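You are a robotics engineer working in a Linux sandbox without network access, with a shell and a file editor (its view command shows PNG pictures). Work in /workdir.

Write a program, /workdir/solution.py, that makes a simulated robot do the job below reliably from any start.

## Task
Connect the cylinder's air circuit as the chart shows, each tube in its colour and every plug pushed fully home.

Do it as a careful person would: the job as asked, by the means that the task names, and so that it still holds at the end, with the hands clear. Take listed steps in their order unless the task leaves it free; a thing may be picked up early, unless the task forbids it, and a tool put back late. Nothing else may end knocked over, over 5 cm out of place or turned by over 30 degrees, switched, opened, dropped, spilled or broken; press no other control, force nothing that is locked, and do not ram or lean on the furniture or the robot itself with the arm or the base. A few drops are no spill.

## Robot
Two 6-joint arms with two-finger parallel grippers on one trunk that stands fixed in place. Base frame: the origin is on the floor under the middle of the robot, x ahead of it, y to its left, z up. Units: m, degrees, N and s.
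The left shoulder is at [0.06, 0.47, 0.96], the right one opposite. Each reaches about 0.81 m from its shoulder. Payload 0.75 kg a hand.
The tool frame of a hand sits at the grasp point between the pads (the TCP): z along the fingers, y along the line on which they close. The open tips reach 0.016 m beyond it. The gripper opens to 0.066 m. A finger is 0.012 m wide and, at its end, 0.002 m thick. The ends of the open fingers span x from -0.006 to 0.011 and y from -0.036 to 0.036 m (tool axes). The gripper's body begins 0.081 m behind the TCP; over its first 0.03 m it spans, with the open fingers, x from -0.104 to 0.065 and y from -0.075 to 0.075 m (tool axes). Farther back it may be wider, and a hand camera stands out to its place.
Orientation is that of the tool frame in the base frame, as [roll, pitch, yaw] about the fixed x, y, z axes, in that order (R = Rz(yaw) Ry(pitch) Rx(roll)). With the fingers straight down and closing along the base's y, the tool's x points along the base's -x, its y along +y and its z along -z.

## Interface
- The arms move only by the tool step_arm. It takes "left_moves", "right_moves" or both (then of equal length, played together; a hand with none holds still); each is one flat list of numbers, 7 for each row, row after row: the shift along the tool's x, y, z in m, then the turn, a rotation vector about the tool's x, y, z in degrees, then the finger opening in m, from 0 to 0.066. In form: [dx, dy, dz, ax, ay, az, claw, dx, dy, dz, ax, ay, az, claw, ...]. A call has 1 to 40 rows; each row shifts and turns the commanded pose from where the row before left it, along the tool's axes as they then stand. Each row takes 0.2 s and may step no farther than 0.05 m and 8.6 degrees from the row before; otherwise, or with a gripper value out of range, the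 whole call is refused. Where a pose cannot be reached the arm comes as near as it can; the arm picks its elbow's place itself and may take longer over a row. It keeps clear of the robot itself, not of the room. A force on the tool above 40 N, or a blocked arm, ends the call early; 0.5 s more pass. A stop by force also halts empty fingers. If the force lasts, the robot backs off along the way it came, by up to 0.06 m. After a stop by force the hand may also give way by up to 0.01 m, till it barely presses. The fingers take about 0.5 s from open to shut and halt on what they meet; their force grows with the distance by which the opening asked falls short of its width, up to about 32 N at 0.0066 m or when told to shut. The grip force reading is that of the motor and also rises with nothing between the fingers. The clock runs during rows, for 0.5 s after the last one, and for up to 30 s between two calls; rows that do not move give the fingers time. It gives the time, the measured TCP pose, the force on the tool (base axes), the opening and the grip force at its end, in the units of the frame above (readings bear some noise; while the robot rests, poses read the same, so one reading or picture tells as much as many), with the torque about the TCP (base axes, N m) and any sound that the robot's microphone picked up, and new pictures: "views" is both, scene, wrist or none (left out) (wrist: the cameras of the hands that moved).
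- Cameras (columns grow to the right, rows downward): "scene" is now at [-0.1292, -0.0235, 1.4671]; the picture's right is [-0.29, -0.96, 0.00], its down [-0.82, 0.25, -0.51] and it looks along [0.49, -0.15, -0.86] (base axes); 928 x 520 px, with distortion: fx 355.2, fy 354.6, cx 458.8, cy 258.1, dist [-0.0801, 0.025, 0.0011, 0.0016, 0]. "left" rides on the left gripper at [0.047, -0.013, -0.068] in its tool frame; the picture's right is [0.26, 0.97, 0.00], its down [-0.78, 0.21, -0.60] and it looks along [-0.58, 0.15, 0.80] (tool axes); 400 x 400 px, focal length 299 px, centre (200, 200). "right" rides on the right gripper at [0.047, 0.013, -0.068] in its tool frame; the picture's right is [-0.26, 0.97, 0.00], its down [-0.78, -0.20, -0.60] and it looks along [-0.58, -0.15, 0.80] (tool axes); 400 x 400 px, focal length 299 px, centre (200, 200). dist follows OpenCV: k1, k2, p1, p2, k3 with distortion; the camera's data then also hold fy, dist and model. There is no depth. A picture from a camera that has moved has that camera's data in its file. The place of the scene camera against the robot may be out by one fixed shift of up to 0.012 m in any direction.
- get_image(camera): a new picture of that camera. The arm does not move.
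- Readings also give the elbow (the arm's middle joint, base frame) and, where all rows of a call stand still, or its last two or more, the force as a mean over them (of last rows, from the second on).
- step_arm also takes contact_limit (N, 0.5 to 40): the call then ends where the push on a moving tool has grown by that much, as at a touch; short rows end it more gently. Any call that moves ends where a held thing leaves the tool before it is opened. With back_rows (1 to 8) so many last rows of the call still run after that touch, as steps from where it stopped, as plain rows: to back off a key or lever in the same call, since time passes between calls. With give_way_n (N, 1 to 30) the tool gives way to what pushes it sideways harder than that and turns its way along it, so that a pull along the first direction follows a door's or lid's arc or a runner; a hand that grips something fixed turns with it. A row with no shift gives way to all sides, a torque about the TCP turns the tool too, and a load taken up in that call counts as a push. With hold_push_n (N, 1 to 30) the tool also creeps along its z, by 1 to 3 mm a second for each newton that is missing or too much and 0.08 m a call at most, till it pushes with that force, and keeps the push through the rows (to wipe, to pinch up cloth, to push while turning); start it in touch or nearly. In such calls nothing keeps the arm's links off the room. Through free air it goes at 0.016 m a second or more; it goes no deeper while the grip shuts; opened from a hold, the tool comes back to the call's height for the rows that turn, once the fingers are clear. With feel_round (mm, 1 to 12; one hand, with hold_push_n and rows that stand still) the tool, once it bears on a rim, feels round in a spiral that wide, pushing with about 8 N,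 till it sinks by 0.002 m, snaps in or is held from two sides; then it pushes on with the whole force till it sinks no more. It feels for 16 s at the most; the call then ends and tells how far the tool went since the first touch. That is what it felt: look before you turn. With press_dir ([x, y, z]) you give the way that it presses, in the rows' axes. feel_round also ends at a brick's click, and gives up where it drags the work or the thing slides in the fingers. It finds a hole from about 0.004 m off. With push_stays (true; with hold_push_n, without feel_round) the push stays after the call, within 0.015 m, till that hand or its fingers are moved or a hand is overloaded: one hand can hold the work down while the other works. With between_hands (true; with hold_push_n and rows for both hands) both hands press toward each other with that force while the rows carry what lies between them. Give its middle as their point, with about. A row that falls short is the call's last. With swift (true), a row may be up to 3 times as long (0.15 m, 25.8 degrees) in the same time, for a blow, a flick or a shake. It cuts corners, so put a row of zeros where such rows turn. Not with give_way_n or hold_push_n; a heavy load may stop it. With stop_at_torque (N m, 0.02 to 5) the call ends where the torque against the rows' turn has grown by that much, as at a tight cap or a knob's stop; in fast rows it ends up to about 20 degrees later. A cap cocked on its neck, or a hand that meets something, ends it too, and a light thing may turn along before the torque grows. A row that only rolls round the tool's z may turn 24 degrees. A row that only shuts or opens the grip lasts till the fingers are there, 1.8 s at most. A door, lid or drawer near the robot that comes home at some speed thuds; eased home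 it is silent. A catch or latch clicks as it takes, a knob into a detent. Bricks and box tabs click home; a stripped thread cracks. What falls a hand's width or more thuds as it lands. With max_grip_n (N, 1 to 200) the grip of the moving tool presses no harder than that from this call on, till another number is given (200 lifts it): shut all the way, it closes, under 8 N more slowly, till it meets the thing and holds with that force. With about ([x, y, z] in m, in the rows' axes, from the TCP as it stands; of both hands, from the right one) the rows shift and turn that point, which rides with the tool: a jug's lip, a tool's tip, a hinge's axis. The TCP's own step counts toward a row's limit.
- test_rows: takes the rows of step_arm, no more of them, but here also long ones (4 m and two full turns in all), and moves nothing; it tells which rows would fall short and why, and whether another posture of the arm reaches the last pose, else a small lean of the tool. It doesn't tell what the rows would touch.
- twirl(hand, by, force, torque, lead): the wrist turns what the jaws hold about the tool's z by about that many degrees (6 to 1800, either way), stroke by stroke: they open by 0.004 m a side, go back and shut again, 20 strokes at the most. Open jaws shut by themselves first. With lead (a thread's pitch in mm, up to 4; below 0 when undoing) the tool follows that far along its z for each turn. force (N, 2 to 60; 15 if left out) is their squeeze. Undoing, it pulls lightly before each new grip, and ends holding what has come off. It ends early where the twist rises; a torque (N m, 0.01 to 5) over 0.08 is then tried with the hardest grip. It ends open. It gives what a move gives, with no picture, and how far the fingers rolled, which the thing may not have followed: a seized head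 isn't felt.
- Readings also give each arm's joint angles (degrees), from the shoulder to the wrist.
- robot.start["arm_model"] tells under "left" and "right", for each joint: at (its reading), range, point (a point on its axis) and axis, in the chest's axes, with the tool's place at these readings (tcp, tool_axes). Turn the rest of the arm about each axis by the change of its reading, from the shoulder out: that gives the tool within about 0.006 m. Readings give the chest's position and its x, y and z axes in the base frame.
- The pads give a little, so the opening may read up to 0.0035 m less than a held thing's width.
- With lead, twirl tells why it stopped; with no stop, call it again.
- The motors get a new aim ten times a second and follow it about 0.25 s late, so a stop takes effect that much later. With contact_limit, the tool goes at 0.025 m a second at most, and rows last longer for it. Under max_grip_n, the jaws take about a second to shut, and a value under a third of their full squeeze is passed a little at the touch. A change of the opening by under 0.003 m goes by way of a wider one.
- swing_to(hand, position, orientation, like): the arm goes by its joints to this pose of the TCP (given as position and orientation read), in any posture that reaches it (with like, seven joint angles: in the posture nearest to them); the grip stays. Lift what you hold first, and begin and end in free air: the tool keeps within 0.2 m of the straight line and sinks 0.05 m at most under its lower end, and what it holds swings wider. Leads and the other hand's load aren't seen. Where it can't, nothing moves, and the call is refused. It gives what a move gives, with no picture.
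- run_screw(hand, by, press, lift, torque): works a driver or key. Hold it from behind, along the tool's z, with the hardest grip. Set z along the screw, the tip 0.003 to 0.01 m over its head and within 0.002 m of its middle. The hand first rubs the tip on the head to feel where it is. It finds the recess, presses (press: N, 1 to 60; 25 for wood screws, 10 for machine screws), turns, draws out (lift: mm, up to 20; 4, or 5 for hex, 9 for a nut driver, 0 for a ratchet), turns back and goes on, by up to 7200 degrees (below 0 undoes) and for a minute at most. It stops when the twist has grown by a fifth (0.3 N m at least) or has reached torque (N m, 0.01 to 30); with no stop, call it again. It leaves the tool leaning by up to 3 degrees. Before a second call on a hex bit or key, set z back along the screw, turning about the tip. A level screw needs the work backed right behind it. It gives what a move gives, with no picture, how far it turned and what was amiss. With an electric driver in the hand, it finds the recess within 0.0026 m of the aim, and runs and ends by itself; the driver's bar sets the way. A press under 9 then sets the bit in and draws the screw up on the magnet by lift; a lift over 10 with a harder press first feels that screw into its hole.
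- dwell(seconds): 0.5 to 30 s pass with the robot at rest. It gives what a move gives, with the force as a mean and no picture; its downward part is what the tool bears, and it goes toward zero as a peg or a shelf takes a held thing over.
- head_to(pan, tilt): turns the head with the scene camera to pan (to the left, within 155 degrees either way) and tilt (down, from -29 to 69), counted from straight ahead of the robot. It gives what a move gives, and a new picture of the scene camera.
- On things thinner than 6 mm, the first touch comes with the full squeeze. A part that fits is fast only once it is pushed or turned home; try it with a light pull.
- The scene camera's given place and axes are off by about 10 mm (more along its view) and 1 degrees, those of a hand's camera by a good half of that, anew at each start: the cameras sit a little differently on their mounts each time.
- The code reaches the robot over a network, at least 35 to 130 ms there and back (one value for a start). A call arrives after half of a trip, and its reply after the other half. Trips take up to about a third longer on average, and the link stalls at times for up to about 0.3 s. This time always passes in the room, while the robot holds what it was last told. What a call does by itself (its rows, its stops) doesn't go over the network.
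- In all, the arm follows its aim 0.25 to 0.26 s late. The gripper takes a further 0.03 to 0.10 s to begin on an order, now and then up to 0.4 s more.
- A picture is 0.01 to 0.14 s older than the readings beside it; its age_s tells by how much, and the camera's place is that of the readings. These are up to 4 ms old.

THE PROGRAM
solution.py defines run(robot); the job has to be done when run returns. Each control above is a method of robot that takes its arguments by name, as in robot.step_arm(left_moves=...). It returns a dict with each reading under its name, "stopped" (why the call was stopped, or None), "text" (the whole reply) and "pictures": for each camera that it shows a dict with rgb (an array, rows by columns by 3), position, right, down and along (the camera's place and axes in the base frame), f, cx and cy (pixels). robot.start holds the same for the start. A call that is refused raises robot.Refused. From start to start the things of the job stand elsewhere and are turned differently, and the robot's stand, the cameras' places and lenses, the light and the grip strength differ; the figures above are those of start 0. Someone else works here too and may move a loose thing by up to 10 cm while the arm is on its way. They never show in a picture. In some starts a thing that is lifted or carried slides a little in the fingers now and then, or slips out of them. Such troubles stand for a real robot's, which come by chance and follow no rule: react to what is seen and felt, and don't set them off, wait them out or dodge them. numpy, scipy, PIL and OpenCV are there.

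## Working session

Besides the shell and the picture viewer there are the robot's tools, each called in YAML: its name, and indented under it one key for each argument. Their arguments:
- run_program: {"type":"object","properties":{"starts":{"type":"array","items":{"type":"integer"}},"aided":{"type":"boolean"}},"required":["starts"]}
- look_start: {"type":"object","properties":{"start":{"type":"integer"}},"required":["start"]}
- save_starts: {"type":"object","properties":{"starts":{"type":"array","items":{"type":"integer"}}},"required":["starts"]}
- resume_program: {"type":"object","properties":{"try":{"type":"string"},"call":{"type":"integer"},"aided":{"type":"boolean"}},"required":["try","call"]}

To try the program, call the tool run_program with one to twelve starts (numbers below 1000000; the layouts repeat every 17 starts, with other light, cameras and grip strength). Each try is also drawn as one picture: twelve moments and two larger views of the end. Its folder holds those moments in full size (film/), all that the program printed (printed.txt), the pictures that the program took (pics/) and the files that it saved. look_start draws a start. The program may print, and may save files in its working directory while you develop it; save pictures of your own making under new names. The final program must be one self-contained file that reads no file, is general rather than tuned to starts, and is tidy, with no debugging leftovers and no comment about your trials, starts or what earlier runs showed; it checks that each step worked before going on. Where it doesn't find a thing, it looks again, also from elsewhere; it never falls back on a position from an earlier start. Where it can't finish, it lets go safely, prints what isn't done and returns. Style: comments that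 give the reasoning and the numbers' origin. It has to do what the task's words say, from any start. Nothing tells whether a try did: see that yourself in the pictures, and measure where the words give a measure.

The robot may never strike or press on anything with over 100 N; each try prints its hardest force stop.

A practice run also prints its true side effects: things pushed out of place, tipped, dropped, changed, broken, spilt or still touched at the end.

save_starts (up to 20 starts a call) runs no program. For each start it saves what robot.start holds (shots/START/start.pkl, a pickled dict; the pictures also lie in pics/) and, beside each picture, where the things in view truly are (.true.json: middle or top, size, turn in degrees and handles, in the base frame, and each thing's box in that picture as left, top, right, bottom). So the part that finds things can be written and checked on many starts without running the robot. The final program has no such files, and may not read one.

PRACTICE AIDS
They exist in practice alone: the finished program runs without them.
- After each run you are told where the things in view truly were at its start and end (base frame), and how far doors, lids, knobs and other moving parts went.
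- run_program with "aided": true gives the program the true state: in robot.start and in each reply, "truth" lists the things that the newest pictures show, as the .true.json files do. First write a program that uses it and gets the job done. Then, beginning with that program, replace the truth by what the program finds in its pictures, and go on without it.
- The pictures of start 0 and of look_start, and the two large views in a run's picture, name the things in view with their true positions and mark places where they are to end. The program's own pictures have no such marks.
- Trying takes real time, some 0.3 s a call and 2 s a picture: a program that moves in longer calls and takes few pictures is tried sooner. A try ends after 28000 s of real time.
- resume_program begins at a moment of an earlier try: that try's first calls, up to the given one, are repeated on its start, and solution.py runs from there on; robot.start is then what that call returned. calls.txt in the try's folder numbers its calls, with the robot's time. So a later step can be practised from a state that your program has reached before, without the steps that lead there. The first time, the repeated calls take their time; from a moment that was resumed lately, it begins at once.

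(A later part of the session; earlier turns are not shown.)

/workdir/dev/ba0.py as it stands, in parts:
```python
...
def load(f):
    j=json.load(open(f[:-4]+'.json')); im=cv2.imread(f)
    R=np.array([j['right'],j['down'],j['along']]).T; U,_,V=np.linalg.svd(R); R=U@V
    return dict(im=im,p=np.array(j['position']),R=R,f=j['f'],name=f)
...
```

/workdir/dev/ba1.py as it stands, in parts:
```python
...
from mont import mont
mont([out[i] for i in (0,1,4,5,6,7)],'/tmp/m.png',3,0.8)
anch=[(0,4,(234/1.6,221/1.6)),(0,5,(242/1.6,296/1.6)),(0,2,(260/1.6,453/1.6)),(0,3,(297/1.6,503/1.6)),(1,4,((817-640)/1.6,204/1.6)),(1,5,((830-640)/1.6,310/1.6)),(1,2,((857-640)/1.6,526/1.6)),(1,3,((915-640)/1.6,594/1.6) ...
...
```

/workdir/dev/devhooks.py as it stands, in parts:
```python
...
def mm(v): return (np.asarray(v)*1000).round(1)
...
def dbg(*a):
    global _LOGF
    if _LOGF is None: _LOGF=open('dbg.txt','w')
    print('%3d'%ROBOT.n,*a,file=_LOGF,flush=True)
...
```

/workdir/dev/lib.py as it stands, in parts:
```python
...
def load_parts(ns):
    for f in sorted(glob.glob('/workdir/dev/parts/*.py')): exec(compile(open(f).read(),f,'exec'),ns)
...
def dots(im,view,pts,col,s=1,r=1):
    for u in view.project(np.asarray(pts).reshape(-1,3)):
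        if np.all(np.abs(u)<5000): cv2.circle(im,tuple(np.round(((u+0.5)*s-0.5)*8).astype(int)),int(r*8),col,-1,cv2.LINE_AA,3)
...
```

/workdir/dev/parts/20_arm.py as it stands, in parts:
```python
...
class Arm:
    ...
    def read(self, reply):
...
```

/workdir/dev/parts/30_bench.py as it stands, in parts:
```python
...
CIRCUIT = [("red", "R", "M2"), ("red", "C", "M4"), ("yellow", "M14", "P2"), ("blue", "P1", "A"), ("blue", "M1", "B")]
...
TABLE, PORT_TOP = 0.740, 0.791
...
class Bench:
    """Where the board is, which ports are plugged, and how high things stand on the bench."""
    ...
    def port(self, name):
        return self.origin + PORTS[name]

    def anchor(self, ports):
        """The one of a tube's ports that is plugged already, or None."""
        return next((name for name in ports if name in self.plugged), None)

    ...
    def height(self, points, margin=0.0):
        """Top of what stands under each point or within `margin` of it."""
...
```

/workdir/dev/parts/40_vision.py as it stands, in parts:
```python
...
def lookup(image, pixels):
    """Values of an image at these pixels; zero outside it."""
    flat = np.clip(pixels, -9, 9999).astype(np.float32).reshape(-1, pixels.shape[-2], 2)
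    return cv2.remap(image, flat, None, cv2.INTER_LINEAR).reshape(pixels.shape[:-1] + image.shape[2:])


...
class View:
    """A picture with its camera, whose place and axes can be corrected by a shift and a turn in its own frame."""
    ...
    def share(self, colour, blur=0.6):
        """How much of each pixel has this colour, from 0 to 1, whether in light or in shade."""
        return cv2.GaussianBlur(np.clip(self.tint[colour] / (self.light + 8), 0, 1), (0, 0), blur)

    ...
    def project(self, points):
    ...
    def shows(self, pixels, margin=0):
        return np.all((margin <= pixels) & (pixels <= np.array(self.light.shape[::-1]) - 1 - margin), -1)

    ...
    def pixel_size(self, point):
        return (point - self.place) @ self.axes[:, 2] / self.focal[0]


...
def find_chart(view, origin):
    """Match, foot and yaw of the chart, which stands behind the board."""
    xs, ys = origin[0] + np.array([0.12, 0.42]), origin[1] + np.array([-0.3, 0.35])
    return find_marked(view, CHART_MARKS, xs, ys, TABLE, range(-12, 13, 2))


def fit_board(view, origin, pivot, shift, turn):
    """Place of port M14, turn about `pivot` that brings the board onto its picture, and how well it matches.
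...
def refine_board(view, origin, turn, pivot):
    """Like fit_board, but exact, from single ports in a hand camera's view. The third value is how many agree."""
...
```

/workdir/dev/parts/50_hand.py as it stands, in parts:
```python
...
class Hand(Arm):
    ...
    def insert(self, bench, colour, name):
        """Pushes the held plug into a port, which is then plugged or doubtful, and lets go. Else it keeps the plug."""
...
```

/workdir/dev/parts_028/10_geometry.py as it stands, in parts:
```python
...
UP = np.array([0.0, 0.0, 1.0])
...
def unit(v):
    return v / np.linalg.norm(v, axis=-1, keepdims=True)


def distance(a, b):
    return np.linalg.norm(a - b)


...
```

```bash
cd /workdir; python3 - <<'E'
import cv2,numpy as np,glob,re
cases=[(108,618),(114,726),(120,443),(127,272),(127,1080),(129,250),(129,804),(132,310),(132,862)]
ims=[]
for s,c in cases:
    fs=sorted((int(re.search(r'/d(\d+)_',f).group(1)),f) for f in glob.glob('runs/029_start%d/d*_scene_red.jpg'%s))
    fs=[f for n,f in fs if n>c and cv2.imread(f).shape[1]>500]
    im=cv2.imread(fs[0]); im=cv2.resize(im[110:360,270:690],None,fx=1.5,fy=1.5,interpolation=cv2.INTER_CUBIC)
    cv2.putText(im,'%d@%d'%(s,c),(5,20),0,0.7,(0,0,0),2); ims.append(im)
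cv2.imwrite('/tmp/m.png',np.vstack([np.hstack(ims[i:i+3]) for i in (0,3,6)]))
E
```

```text
(no output)
```

View /tmp/m.png

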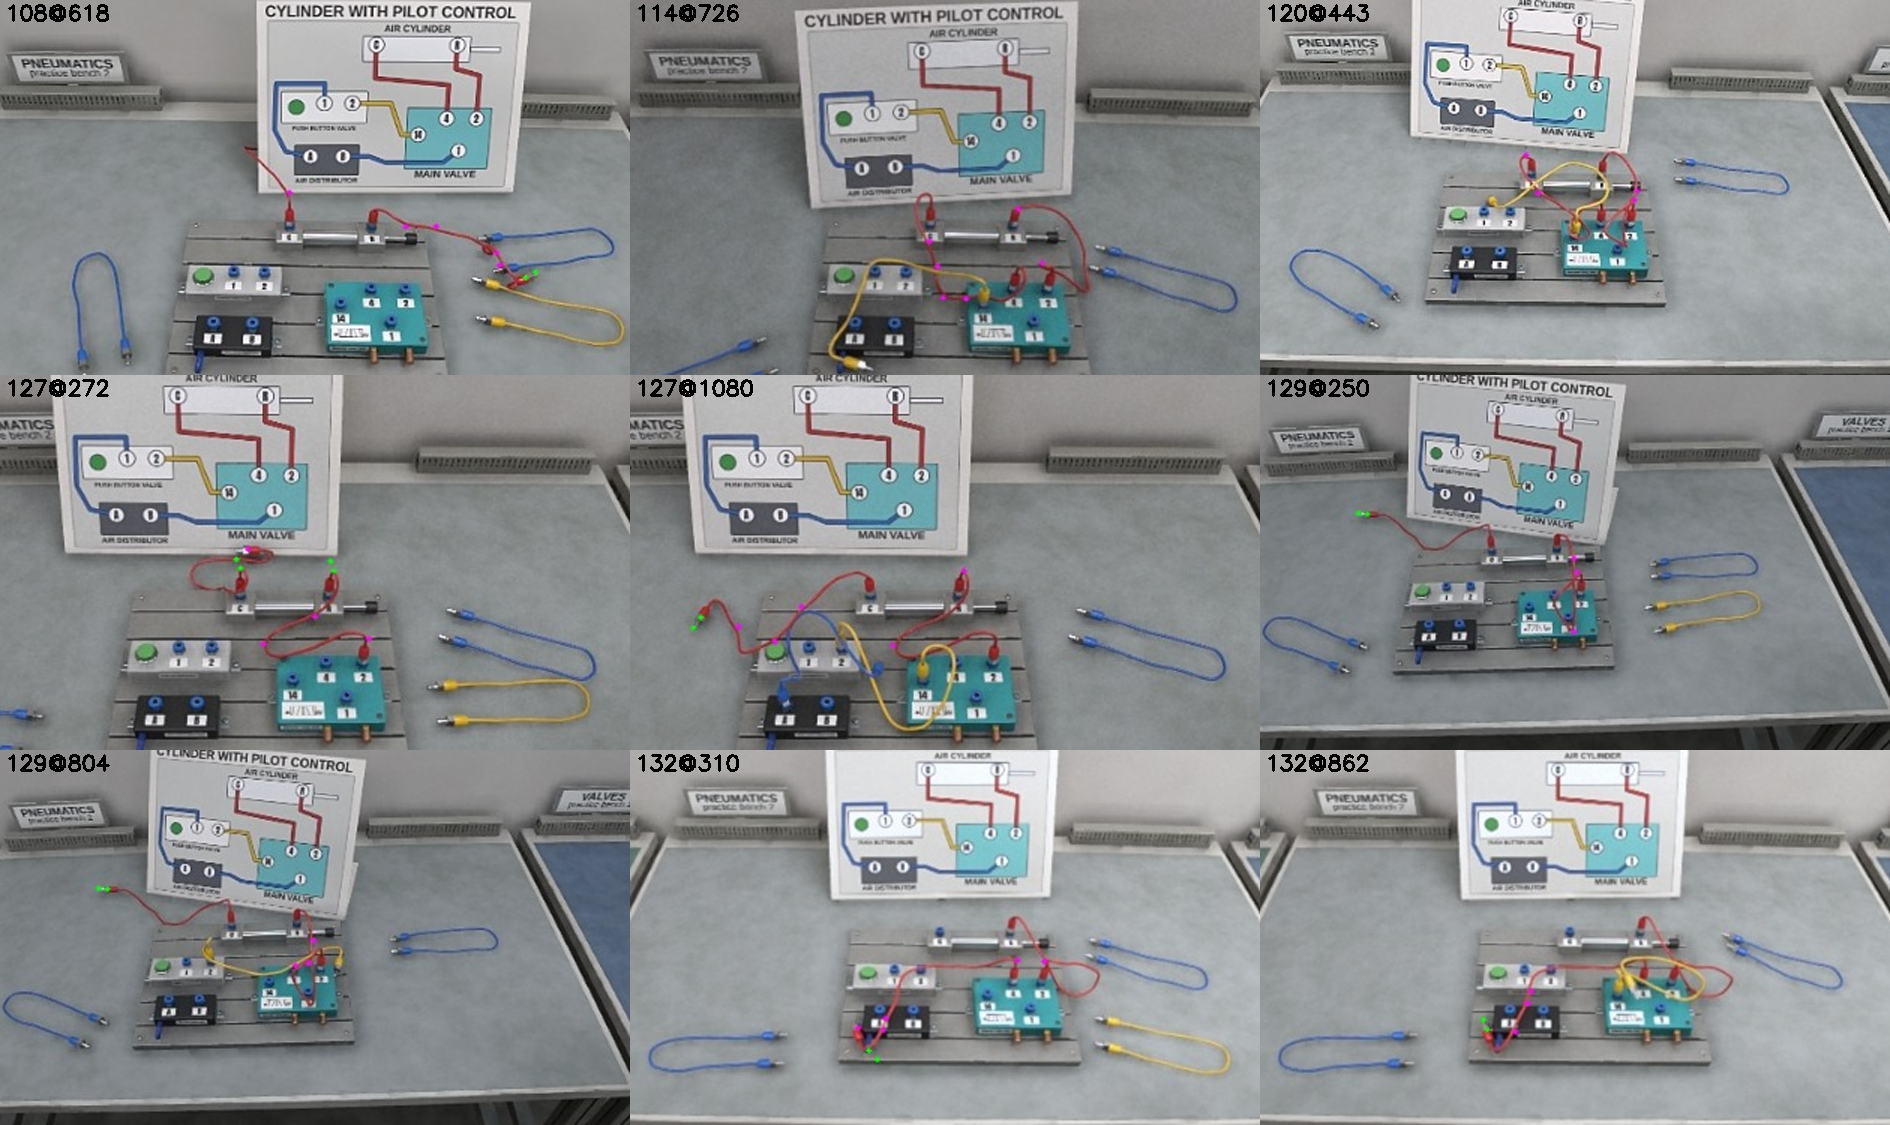

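```bash
cd /workdir; cat > dev/sets.py <<'E'
"""sets of views (scene + look-overs) from a run, with truth"""
import sys,re,time; sys.path.insert(0,'/workdir/dev'); from lib import *
def shots(run):
    L=pickle.load(open('/workdir/runs/%s/log.pkl'%run,'rb')); out=[]
    fs={c:sorted(glob.glob('/workdir/runs/%s/pics/*_%s.png'%(run,c)),key=lambda f:int(os.path.basename(f).split('_')[0]))[1:] for c in('scene','left','right')}
    for n,name,kw,r in L:
        cam='scene' if name=='head_to' else kw['camera'] if name=='get_image' else None
        if cam: out.append((n,cam,fs[cam].pop(0),r.get('truth')))
    return out
def sets(run):
    T=open('/workdir/runs/%s/dbg.txt'%run).read().split('\n'); S={n:(c,f,t) for n,c,f,t in shots(run)}
    origin=np.array([float(x) for x in re.search(r'bench \[(.*?)\]','\n'.join(T)).group(1).split()])
    out=[]; cur=None; stage=None
    for l in T:
        m=re.match(r' *(\d+) (\S+) ?(.*)',l)
        if not m: continue
        n,k,rest=int(m.group(1)),m.group(2),m.group(3)
        if k=='chart': cur=dict(run=run,call=n,plugged=re.findall(r'(\w+)\*',rest),views=[],origin=origin)
        elif k=='scene' and cur: cur['views'].append((n,)+S[n]); cur['colour']=rest.split()[0]
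        elif k=='MOVE' and cur:
            cur['port']=rest.split()[4 if rest.split()[1]!='drag' else 3]; out.append(cur); cur=None
    return out
if __name__=='__main__':
    for run in sorted(glob.glob('/workdir/runs/029*')):
        run=os.path.basename(run); print(run,' '.join('%d:%s'%(s['call'],s['port']) for s in sets(run) if len(s['views'])==5))
E
python3 dev/sets.py; python3 - <<'E'
import sys; sys.path.insert(0,'/workdir/dev'); from sets import *
s=[s for s in sets('029_start120') if len(s['views'])==5][1]
print(s['call'],[t for t in s['views'][0][3] if 'yellow' in t['name']])
cv2.imwrite('/tmp/m.png',np.hstack([cv2.imread(v[2]) for v in s['views'][1:]]))
E
```

```text
029_start108 170:M2 231:M2 264:M2 400:M2 640:M4 661:M4 700:M4 721:M4 756:M4 777:M4 798:M4 819:M4 840:M4 860:M4 881:M4 902:M4 923:M4 944:M4 965:M4 986:M4 1007:M4 1028:M4 1049:M4 1070:M4 1091:M4 1112:M4 1132:M4 1153:M4 1174:M4 1290:P2 1330:P2 1377:P2 1868:A 1903:A
029_start114 418:M2 785:P2 854:P2 874:P2 922:P2 948:P2 969:P2 990:P2 1014:P2 1035:P2 1055:P2 1075:P2 1100:P2 1120:P2 1141:P2 1162:P2 1187:P2 1211:P2 1232:P2
029_start120 263:M4 318:M4 493:P2 516:P2 536:P2 574:P2 594:P2 614:P2 654:P2 692:P2 712:P2 732:P2 752:P2 775:P2 806:P2 826:P2 846:P2 866:P2 886:P2 906:P2 926:P2 946:P2 968:P2 988:P2
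029_start122 569:M14 599:M14
029_start127 455:M4 475:M4 546:M4 598:M4 645:M4 701:M4 735:M4 894:P2 915:P2 936:P2 957:P2 1177:P1 1342:P1 1373:P1 1393:P1 1414:P1 1435:P1 1457:P1 1478:P1 1513:P1 1534:P1 1659:B
029_start129 110:M2 291:M4 355:M4 375:M4 395:M4 446:M4 466:M4 504:M4 524:M4 562:M4 582:M4 638:M4 658:M4 691:M4 711:M4 852:M14 872:M14 967:M14 1027:M14 1079:M14 1099:M14 1119:M14 1280:M14 1300:M14 1320:M14 1340:M14 1360:M14 1380:M14 1400:M14 1420:M14 1786:M1 1913:M1 2004:M1 2024:M1 2044:M1 2075:M1 2095:M1
029_start132 134:M2 176:M2 445:C 564:C 615:C 655:C 675:C 695:C 739:C 959:P2 1012:P2 1033:P2 1054:P2 1143:P2 1205:P2 1226:P2 1725:R 1747:R 1793:R 1814:R 1835:R 1856:R 1877:R 1924:R 1962:R 1982:R 2003:R 2024:R 2045:R 2084:R 2105:R
029_start133 146:M2 209:M2 754:P2
318 [{'name': 'yellow air tube', 'centre': [0.573, -0.369, 0.743], 'corners': [[0.503, -0.306, 0.747], [0.594, -0.438, 0.742], [0.631, -0.416, 0.742], [0.547, -0.276, 0.746]], 'top_z': 0.747}, {'name': 'yellow tube plug', 'centre': [0.494, -0.29, 0.747], 'size': [0.015, 0.013, 0.039], 'yaw': 29.0, 'tilt': 90, 'foot_top_z': [0.737, 0.756]}, {'name': 'yellow tube plug', 'centre': [0.538, -0.262, 0.746], 'size': [0.015, 0.013, 0.039], 'yaw': 32.0, 'tilt': 90, 'foot_top_z': [0.737, 0.756]}]
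```

View /tmp/m.png

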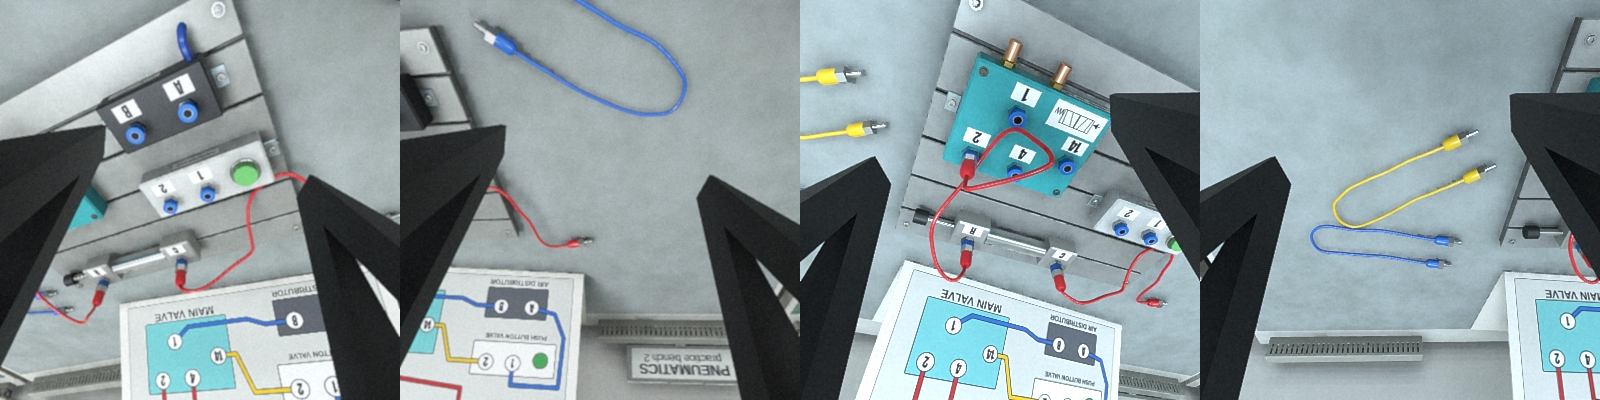

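```bash
cd /workdir; cat dev/parts/10_geometry.py | sed -n 1,80p; sed -n 70,275p dev/parts/20_arm.py
```

```text
"""Connects the cylinder's air circuit: five tubes, each plug pushed into its port until it snaps.

The scene camera finds the board, the chart and the loose plugs. Neither it nor the arms' readings are exact
enough for a 6 mm bore. So a hand's camera measures each plug before and after the grasp, the plug is steered to
its port in that same camera's pictures, and the last millimetre is found by feel.

A tube's first plug is carried so that its other plug comes to lie where it can be grasped well. A plug that lies
badly for the arm that reaches its port is first handed over in mid-air, or laid down elsewhere. After each step
the bench is looked at anew, and what has not worked is tried in another way.

Units are m, degrees and N, in the base frame unless stated. Costs have no unit; they only rank choices.
"""

from collections import namedtuple
from itertools import product

import cv2
import numpy as np
from scipy.optimize import least_squares
from scipy.spatial.transform import Rotation

# ---------------------------------------------------------------------------------------------------- Geometry

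UP = np.array([0.0, 0.0, 1.0])
NO_TURN = np.eye(3)


def unit(v):
    return v / np.linalg.norm(v, axis=-1, keepdims=True)


def distance(a, b):
    return np.linalg.norm(a - b)


def rot_y(degrees):
    c, s = np.cos(np.radians(degrees)), np.sin(np.radians(degrees))
    return np.array([[c, 0, s], [0, 1, 0], [-s, 0, c]])


def rot_z(degrees):
    c, s = np.cos(np.radians(degrees)), np.sin(np.radians(degrees))
    return np.array([[c, -s, 0], [s, c, 0], [0, 0, 1]])


def rot_about(vector):
    """Rotation matrix of a rotation vector in radians."""
    return cv2.Rodrigues(np.asarray(vector, float))[0]


def rot_vector(matrix):
    """Rotation vector, in radians, of a rotation matrix."""
    return cv2.Rodrigues(matrix)[0].ravel()


def bearing(v):
    return np.degrees(np.arctan2(v[1], v[0]))


def heading(degrees):
    return rot_z(degrees)[:, 0]


def at_height(point, height):
    return np.r_[point[:2], height]


def angle_between(a, b):
    return np.degrees(np.arccos(np.clip(unit(a) @ unit(b), -1, 1)))


def leaning(azimuth, lean):
    """Tool axes with the fingers leaning from straight down toward an azimuth, camera underneath."""
    return rot_z(azimuth) @ rot_y(180 - lean)


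class Arm:
    """One arm, moved by its joints so that their friction and give can be allowed for.

    A joint only starts to turn once its aim leads it by the friction's dead band. So each aim
    is the wanted angle, plus that lead toward the side the joint is to turn to, plus a bias
    (sag and the like) that is learned from where each free move came to rest.
    """

    def __init__(self, robot, hand):
        self.robot, self.hand = robot, hand
        self.bias, self.side = np.zeros(6), np.zeros(6)
        # A plug snaps as it latches, and pops if it is torn out again.
        self.snapped = self.popped = False
        self.wanted = self.joint_readings(robot.start)
        self.read(robot.start)
        self.opening = self.gap
        self.command, self.aim, self.command_known = (self.place, self.axes), self.joints, True

    def joint_readings(self, reply):
        return np.delete(reply[self.hand + "_joint angles"], 2).astype(float)

    def read(self, reply):
        hand, self.reply = self.hand, reply
        self.snapped |= "snap" in str(reply.get("heard"))
        self.popped |= "pop" in str(reply.get("heard"))
        self.place = np.array(reply[hand + "_position"])
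        self.axes = Rotation.from_euler("xyz", reply[hand + "_orientation"], degrees=True).as_matrix()
        self.gap = reply[hand + "_finger_gap"]
        self.force, self.moment = np.array(reply[hand + "_force"]), np.array(reply[hand + "_moment"])
        q = self.joint_readings(reply)
        # With the wrist nearly straight its two roll joints trade angles freely; that is no error.
        if np.abs(q - self.wanted)[[3, 5]].max() < 15:
            q[[3, 5]] = self.wanted[[3, 5]]
        # The joint readings are rounded to 0.1 degrees, 1 mm at the hand; the TCP's reading is finer.
        self.joints = with_wrist_fixed(hand, q, self.place)

    def azimuth_to(self, point):
        return bearing(point - SHOULDER[self.hand])

    def dead_band(self, joints):
        """Lag at which each joint starts to turn, in degrees; the shoulder's grows with the arm's weight on it."""
        lever = np.linalg.norm((forward(self.hand, joints)[2] - SHOULDER[self.hand])[:2])
        return np.array([0.1, 2.1 * lever, 0.25, 0.0, 0.15, 0.0])

    def send(self, aims, **options):
        """Plays joint aims as rows of step_arm, with these of its options; False if the robot stopped early.

        The robot rounds rows to 0.1 mm and 0.01 degrees. They are rounded here first, so that
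        the commanded pose, from which each row starts, stays known.
        """
        rows = []
        place, axes = self.command
        for aim in aims:
            goal, goal_axes, _ = forward(self.hand, aim)
            angle = np.degrees(np.linalg.norm(rot_vector(axes.T @ goal_axes)))
            for to_go in range(int(1 + max(distance(goal, place) / ROW_SHIFT, angle / ROW_TURN)), 0, -1):
                shift = np.round((goal - place) @ axes / to_go, 4)
                turn = np.round(np.degrees(rot_vector(axes.T @ goal_axes)) / to_go, 2)
                rows.append([*shift, *turn, self.opening])
                place, axes = place + axes @ shift, axes @ rot_about(np.radians(turn))
        self.command, self.aim = (place, axes), aims[-1]
        for first in range(0, len(rows), MOST_ROWS):
            moves = [float(x) for row in rows[first:first + MOST_ROWS] for x in row]
            self.read(self.robot.step_arm(**{self.hand + "_moves": moves}, **options))
            if self.reply["stopped"] or "out of reach" in self.reply["text"]:
                self.rest()
                return False
        return True

    def set_fingers(self, opening, rows=1, **options):
        self.opening = opening
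        self.send([self.aim] * rows, **options)

    def wait(self, seconds):
        self.read(self.robot.dwell(seconds=seconds))

    def rest(self):
        """After a move that the robot ended by itself, its command is where the hand is."""
        self.wanted = self.joint_readings(self.reply)
        self.command, self.aim = (self.place, self.axes), self.joints

    def feel_round(self):
        """Lets the robot feel for a hole under the hand. If that ends without a stop, the command is left unknown."""
        moves = {self.hand + "_moves": [0, 0, 0, 0, 0, 0, self.opening] * 5}
        down = -UP @ self.command[1]
        self.read(self.robot.step_arm(**moves, hold_push_n=5, feel_round=4, press_dir=down.tolist()))
        self.rest()
        self.command_known = bool(self.reply["stopped"])

    def resume(self):
        """Takes up free movement from where the hand is. An unknown command is guessed, until a swing sets it."""
        self.wanted = self.joints
        if not self.command_known:
            self.aim = self.joints + self.bias
            self.command = forward(self.hand, self.aim)[:2]

    def swing(self, joints):
        """Goes to these joint angles by an absolute command, which also clears what error the rows have summed up."""
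        place, axes, _ = forward(self.hand, joints + self.bias)
        orientation = Rotation.from_matrix(axes).as_euler("xyz", degrees=True)
        try:
            reply = self.robot.swing_to(hand=self.hand, position=place.tolist(), orientation=orientation.tolist(),
                                        like=np.insert(joints, 2, 0).tolist())
        except self.robot.Refused:
            return
        self.wanted = joints
        self.read(reply)
        self.command, self.aim, self.command_known = (place, axes), joints + self.bias, True
        if reply["stopped"]:
            self.rest()

    def follow(self, path, press=None, **options):
        """Moves through joint angles. With `press` (N) the hand may meet something, and bears down on it that hard."""
        aims, anchor = [], self.joints.copy()
        for q in path:
            # Steps that move the hand by less than about 0.5 mm are not worth reversing a joint for.
            turning = np.abs(q - anchor) > [0.03, 0.12, 0.06, 0.1, 0.1, 0.1]
            self.side[turning] = np.sign(q - anchor)[turning]
            anchor[turning] = q[turning]
            aims.append(q + self.bias + self.side * self.dead_band(q))
        if press:
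            aims[-1] = aims[-1] - np.degrees(jacobian(self.hand, path[-1])[2] * press / STIFFNESS)
        self.wanted = path[-1]
        done = self.send(aims, **options)
        if done and press is None and self.command_known:
            self.bias = np.clip(self.bias + (self.wanted - self.joints) * [1, 1, 1, 0, 0.5, 0], -3, 3)
        return done

    def bear(self, upward, lever, sway=0.0):
        """Shifts the aim so that the hand, touching at `lever` from the TCP, is pushed up with this force.

        The arm is far stiffer along its reach than up and down, so an aim that merely lies lower would
        also push sideways. Friction still leaves some 8 N of side force unknown; a sideways push
        of `sway` N that goes round twice passes through the point where there is none.
        """
        j = jacobian(self.hand, self.joints)

        def lead(force, moment):
            return np.degrees(j.T @ np.r_[force, moment] / STIFFNESS)

        turning = np.linalg.solve(j[:3, :3], -UP) * np.sign(upward)
        friction = np.r_[np.tanh(2 * turning), 0, 0, 0] * self.dead_band(self.joints)
        centre = self.aim + friction + lead(self.force - UP * upward, self.moment - np.cross(lever, UP * upward))
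        # The circle swells and dies away, and is narrower across the arm, where there is less friction.
        reach = rot_z(self.azimuth_to(self.place))
        circle = [reach @ (heading(60 * i) * [1, 0.6, 0]) * sway * min(1, i / 2, (14 - i) / 3)
                  for i in range(15 if sway else 1)]
        return self.send([centre + lead(force, np.cross(lever, force)) for force in circle])

    def path_to(self, place, goal, start, step):
        """Joint path on which the TCP goes straight to `place` while the wrist turns evenly to its angles in `goal`."""
        q, path = start, []
        begin, wrist = forward(self.hand, start)[0], start[3:].copy()
        n = int(1 + max(distance(place, begin) / step, distance(goal[3:], wrist) / 6))
        for i in range(1, n + 1):
            q = np.r_[q[:3], wrist + (goal[3:] - wrist) * i / n]
            q = with_wrist_fixed(self.hand, q, begin + (place - begin) * i / n)
            path.append(q)
        return path

    def pursue(self, plan):
        """Follows the path that `plan` gives, planning anew if the robot breaks off where the wrist is straight."""
        for _ in range(5):
            path = plan()
            if path and self.follow(path):
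                return True
            if not path or self.reply["stopped"]:
                break
        return False

    def travel(self, place, axes, step=0.025):
        """Straight to a pose, by `step` a row. False if it is not reached."""
        def plan():
            goal = inverse(self.hand, place, axes, self.joints)
            return None if goal is None else self.path_to(place, goal, self.joints, step)

        return self.pursue(plan)

    def nearby(self, place, turn=(0, 0, 0)):
        """Joint angles for a place close by, with the tool turned a little from how it was last wanted.

        The solution is damped and cares little for yaw, as the wrist is often nearly straight, where it cannot yaw.
        """
        q, weights = self.wanted.copy(), np.array([1, 1, 1, 0.1, 0.1, 0.02])
        axes = rot_about(turn) @ forward(self.hand, q)[1]
        for _ in range(3):
            j = jacobian(self.hand, q) * weights[:, None]
            p, a, _ = forward(self.hand, q)
            miss = np.r_[place - p, rot_vector(axes @ a.T)] * weights
            q += np.degrees(np.linalg.solve(j.T @ j + 0.02**2 * np.eye(6), j.T @ miss))
        return with_wrist_fixed(self.hand, np.clip(q, JOINT_LOW, JOINT_HIGH), place)

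    def settle(self, place, across=0.0007, height=0.0015):
        """Small moves until the TCP reads within these distances of `place`. False if the hand runs into something."""
        for _ in range(5):
            miss = place - self.place
            if np.hypot(*miss[:2]) < across and abs(miss[2]) < height:
                break
            # Reversing the shoulder for a small error of height would spoil more than it mends.
            self.follow([self.nearby(place - UP * miss[2] * (abs(miss[2]) < height))])
            # Friction alone reads as up to 15 N.
            if self.reply["stopped"] or self.force[2] > 15:
                return False
        return True
```

```bash
cd /workdir; cat > dev/trace0.py <<'E'
import sys,re,time; sys.path.insert(0,'/workdir/dev'); from sets import *
ns={}; load_parts(ns); globals().update({k:v for k,v in ns.items() if not k.startswith('__')})
ns['dbg']=lambda *a:print(*a); ns['dbg_pic']=lambda *a:None; ns['mm']=mm
TRACE_STEP=0.008
def trace_tube(views, colour, bench, name, count=38, cap=0.007, bendw=0.006, keep=1500):
    aways=[]
    for view in views:
        away=cv2.distanceTransform((view.share(colour,0.4)<0.17).astype(np.uint8),cv2.DIST_L2,5)
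        aways.append((away,(cv2.GaussianBlur(view.light,(0,0),1)>50).astype(np.float32)))
    def misses(points):
        out=[]
        for view,(away,light) in zip(views,aways):
            px=view.project(points); m=np.minimum(lookup(away,px)*view.pixel_size(points)/cap,1)
            seen=lookup(light,px)
            out.append(np.where(seen>0.5,m,np.where(view.shows(px),np.minimum(m,0.4),0.4)))
        return np.array(out)
    random=np.random.default_rng(0)
    paths=(bench.port(name)+UP*np.array([[0.02],[0.028]]))[None]; costs=np.zeros(1)
    for _ in range(count):
        ahead=unit(paths[:,-1]-paths[:,-2])[:,None]
        turns=random.normal(size=(len(paths),24,3))*0.3
        new=unit(ahead+turns); points=paths[:,-1:]+new*TRACE_STEP
        total=costs[:,None]+misses(points).sum(0)+0.6*((new-ahead)**2).sum(2)
        order=np.argsort(total.ravel())[:keep*8]; rows=order//24; points=points.reshape(-1,3)[order]; total=total.ravel()[order]
        total=total+2*(points[:,2]<bench.height(points)-0.003)+1.0*(np.linalg.norm(paths[rows,:-2]-points[:,None],axis=2)<0.007).any(1)
        o=np.argsort(total); cells=np.round(np.c_[points[o]/0.003,new.reshape(-1,3)[order][o]*1.5])
        o=o[np.sort(np.unique(cells,axis=0,return_index=True)[1])[:keep]]
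        paths=np.concatenate([paths[rows[o]],points[o,None]],1); costs=total[o]
    return paths[0],misses(paths[0]),costs[0]
def registered(s):
    origin=s['origin']; V=[]
    for k,(n,cam,f,t) in enumerate(s['views']):
        v=View(pic(f))
        if k==0:
            o,turn,m=fit_board(v,origin,v.place,0.008,0.8); v.axes=turn.T@v.axes; v.place=v.place+origin-o; V.append(v)
            _,chart,yaw=find_chart(v,origin); bench=Bench(origin,chart,yaw,s['plugged'])
        elif k in(1,3):
            o,turn,m=fit_board(v,origin,v.place,0.012,2); o,turn,c=refine_board(v,o,turn,v.place)
            v.axes=turn.T@v.axes; v.place=v.place+origin-o; V.append(v)
    return V,bench
if __name__=='__main__':
    rows=[]
    for run,call in [a.split('@') for a in sys.argv[1:]]:
        s=[s for s in sets('029_start'+run) if s['call']==int(call)][0]
        V,bench=registered(s); ports=[t[1:] for t in CIRCUIT if s['port'] in t[1:]][0]; anchor=bench.anchor(ports)
        t=time.time(); path,M,c=trace_tube(V,s['colour'],bench,anchor)
        P=[np.array(t['centre']) for v in s['views'] for t in v[3] if t['name']==s['colour']+' tube plug']
        P=[p for p in P if all(distance(p[:2],bench.port(n)[:2])>0.015 for n in bench.plugged)]
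        p=min(P,key=lambda p:distance(p,path[-1])) if P else path[0]
        print(run,call,anchor,'%.1fs cost %.1f'%(time.time()-t,c),'end-true',mm(path[-1]-p),'nearest index',np.argmin(np.linalg.norm(path-p,axis=1)),'z',((path[::4,2]-TABLE)*1000).round())
        ims=[]
        for v in V:
            im=np.ascontiguousarray(np.clip(v.rgb,0,255).astype(np.uint8)[...,::-1]); k=1
            if im.shape[1]>500: k=2; im=cv2.resize(im,None,fx=2,fy=2,interpolation=cv2.INTER_CUBIC)
            dots(im,v,path,(0,255,0),k,1.5); dots(im,v,path[-1],(255,0,255),k,3)
            ims.append(im[280:680,620:1220] if k==2 else im)
        rows.append(np.hstack(ims))
    cv2.imwrite('/tmp/m.png',np.vstack(rows))
E
python3 dev/trace0.py 108@170 114@785 120@493 132@445
```

```text
108 170 R 1.3s cost 2.7 end-true [-34.4 -66.2  -3. ] nearest index 21 z [71. 96. 80. 57. 30. 18. 30. 53. 53. 37.]
114 785 M14 1.2s cost 2.6 end-true [ 79.9 -88.7 100.7] nearest index 33 z [ 71.  95.  83.  63.  48.  40.  57.  78.  97. 113.]
120 493 M14 1.3s cost 6.9 end-true [-33.4 -49.5  46.1] nearest index 39 z [ 71. 103. 106. 104. 101.  95.  91.  95.  90.  83.]
132 445 M4 1.3s cost 1.6 end-true [  90.5 -202.8   55.5] nearest index 22 z [71. 96. 94. 87. 82. 68. 46. 40. 53. 69.]
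```

View /tmp/m.png

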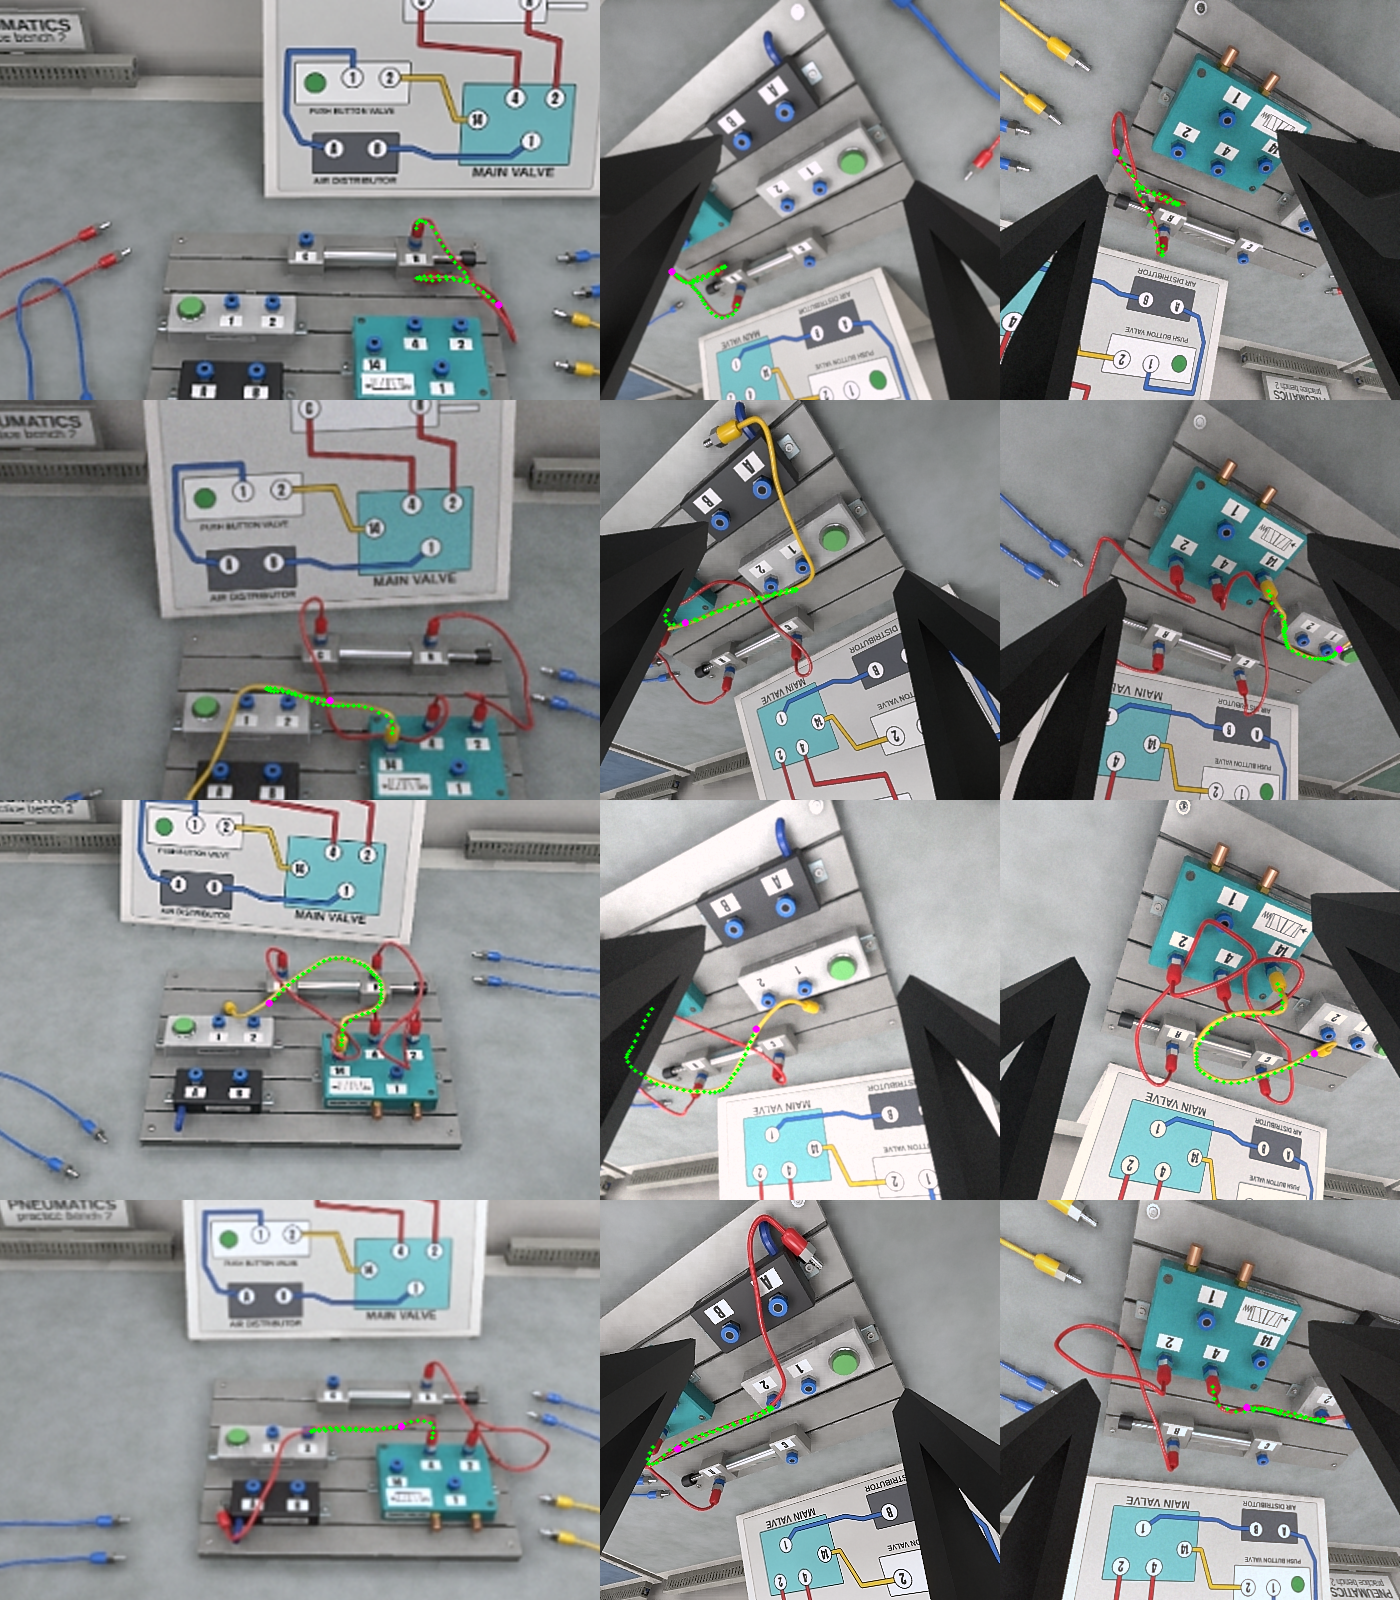

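```bash
cd /workdir; nproc; python3 - <<'E'
import re
s=open('dev/trace0.py').read()
a=s.index('def trace_tube'); b=s.index('def registered')
s=s[:a]+'''def trace_tube(views, colour, bench, name, count=44, cap=0.007, bendw=1.5, keep=1500, blind=0.15, near=0.012):
    aways=[]
    for view in views:
        away=cv2.distanceTransform((view.share(colour,0.4)<0.17).astype(np.uint8),cv2.DIST_L2,5)
        aways.append((away,(cv2.GaussianBlur(view.light,(0,0),1)>50).astype(np.float32)))
    def misses(points):
        out=[]; seen=[]
        for view,(away,light) in zip(views,aways):
            px=view.project(points); m=np.minimum(lookup(away,px)*view.pixel_size(points)/cap,1)
            k=lookup(light,px)>0.5; seen.append(k); out.append(m*k)
        n=np.sum(seen,0)
        return np.sum(out,0)+blind*np.maximum(2-n,0)**2*2
    random=np.random.default_rng(0)
    paths=(bench.port(name)+UP*np.array([[0.02],[0.028]]))[None]; costs=np.zeros(1)
    for _ in range(count):
        ahead=unit(paths[:,-1]-paths[:,-2])[:,None]
        turns=random.normal(size=(len(paths),24,3))*0.3
        new=unit(ahead+turns); points=paths[:,-1:]+new*TRACE_STEP
        total=costs[:,None]+misses(points)+bendw*((new-ahead)**2).sum(2)
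        order=np.argsort(total.ravel())[:keep*8]; rows=order//24; points=points.reshape(-1,3)[order]; total=total.ravel()[order]
        total=total+2*(points[:,2]<bench.height(points)-0.003)+0.7*(np.linalg.norm(paths[rows,:-2]-points[:,None],axis=2)<near).any(1)
        o=np.argsort(total); cells=np.round(np.c_[points[o]/0.003,new.reshape(-1,3)[order][o]*1.5])
        o=o[np.sort(np.unique(cells,axis=0,return_index=True)[1])[:keep]]
        paths=np.concatenate([paths[rows[o]],points[o,None]],1); costs=total[o]
    return paths[0],misses(paths[0]),costs[0]
'''+s[b:]
open('dev/trace0.py','w').write(s)
E
python3 dev/trace0.py 108@170 114@785 120@493 132@445 108@640 127@455 127@1177 129@291 129@852 132@959 108@1290 108@1868 122@569 127@894 129@1786 133@146 133@754 127@1659 114@418 120@263 129@110 132@134;  python3 dev/trace0.py 108@640 127@455 127@1177 129@291 >/dev/null
```

```text
2
108 170 R 1.6s cost 7.3 end-true [-100.3  -14.9  115.2] nearest index 12 z [ 71.  95.  81.  57.  37.  20.  15.  37.  64.  88. 112. 135.]
114 785 M14 1.5s cost 3.6 end-true [14.1 46.  28.4] nearest index 45 z [71. 98. 87. 68. 47. 38. 43. 51. 49. 48. 52. 53.]
120 493 M14 1.5s cost 4.2 end-true [-39.7 -16.9  28.6] nearest index 45 z [ 71. 102. 112. 110. 100.  94.  90.  90.  92.  86.  72.  59.]
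132 445 M4 1.5s cost 3.1 end-true [-36.  -15.2   3.4] nearest index 44 z [71. 98. 95. 84. 70. 57. 54. 59. 60. 56. 48. 34.]
108 640 C 1.5s cost 20.0 end-true [-47.4 127.2  -8.4] nearest index 42 z [ 71. 100.  95.  86.  84.  83.  70.  54.  43.  31.  18.   3.]
127 455 C 1.5s cost 10.7 end-true [ -6.9 -26.4 -12.7] nearest index 42 z [ 71. 101.  84.  61.  42.  23.   7.   3.  23.  19.  12.   8.]
127 1177 A 1.6s cost 11.4 end-true [-247.4   26.8  304.4] nearest index 0 z [ 71. 103. 133. 159. 180. 202. 228. 255. 278. 303. 327. 349.]
129 291 C 1.7s cost 4.0 end-true [ -3.3 -38.8   2. ] nearest index 45 z [ 71. 100.  83.  64.  46.  28.  13.   4.   4.   6.   8.   9.]
129 852 P2 1.7s cost 8.9 end-true [-118.2   22.1  180.4] nearest index 23 z [ 71.  90.  67.  51.  47.  56.  75. 101. 126. 152. 177. 199.]
132 959 M14 1.6s cost 4.7 end-true [  46.4 -115.8  -60.7] nearest index 0 z [ 71. 100. 130. 152. 167. 170. 149. 121.  93.  68.  45.  21.]
108 1290 M14 1.6s cost 5.3 end-true [-43.2  -0.1  14. ] nearest index 45 z [ 71.  96. 106.  98.  77.  59.  60.  85. 110.  97.  70.  44.]
108 1868 P1 1.6s cost 3.7 end-true [ 59.6  48.6 114. ] nearest index 40 z [ 71.  98. 101.  83.  59.  33.  12.  14.  41.  65.  90. 116.]
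122 569 P2 1.5s cost 8.8 end-true [-28.2  28.6  59.3] nearest index 28 z [71. 97. 92. 69. 48. 25. 18. 30. 52. 70. 90. 85.]
127 894 M14 1.6s cost 9.9 end-true [-145.2   93.8  -44.4] nearest index 0 z [ 71. 102. 125. 114.  84.  55.  36.  40.  50.  47.  39.  30.]
129 1786 B 1.6s cost 2.9 end-true [-123.7  -18.9   12.5] nearest index 13 z [ 71.  95. 101. 102. 102.  98.  79.  57.  44.  42.  51.  65.]
133 146 R 1.7s cost 5.8 end-true [ 23.5 -58.9  -4.8] nearest index 45 z [ 71.  98. 102.  89.  72.  54.  29.   8.  20.  25.  19.  19.]
133 754 M14 1.6s cost 12.7 end-true [-348.7  128.2  280.9] nearest index 0 z [ 71. 101. 127. 147. 167. 186. 209. 234. 258. 283. 311. 338.]
127 1659 M1 1.6s cost 4.0 end-true [-94.6 -33.5  62.2] nearest index 42 z [ 71. 103. 131. 153. 139. 115.  86.  57.  35.  46.  65.  83.]
114 418 R 1.6s cost 4.4 end-true [  7.7 -29.9  14. ] nearest index 45 z [71. 92. 79. 60. 42. 26. 30. 41. 44. 45. 43. 39.]
120 263 C 1.5s cost 7.6 end-true [ 15.5 -28.1  12.9] nearest index 45 z [71. 95. 77. 57. 37. 25. 24. 24. 19. 23. 25. 25.]
129 110 R 2.2s cost 9.3 end-true [27.2 14.7 -0. ] nearest index 44 z [71. 95. 87. 66. 45. 27. 17. 18. 17. 15. 23. 10.]
132 134 R 1.5s cost 5.6 end-true [ 43.4 -32.8  11.9] nearest index 37 z [71. 94. 81. 67. 52. 35. 22. 11. 13. 23. 31. 24.]
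```

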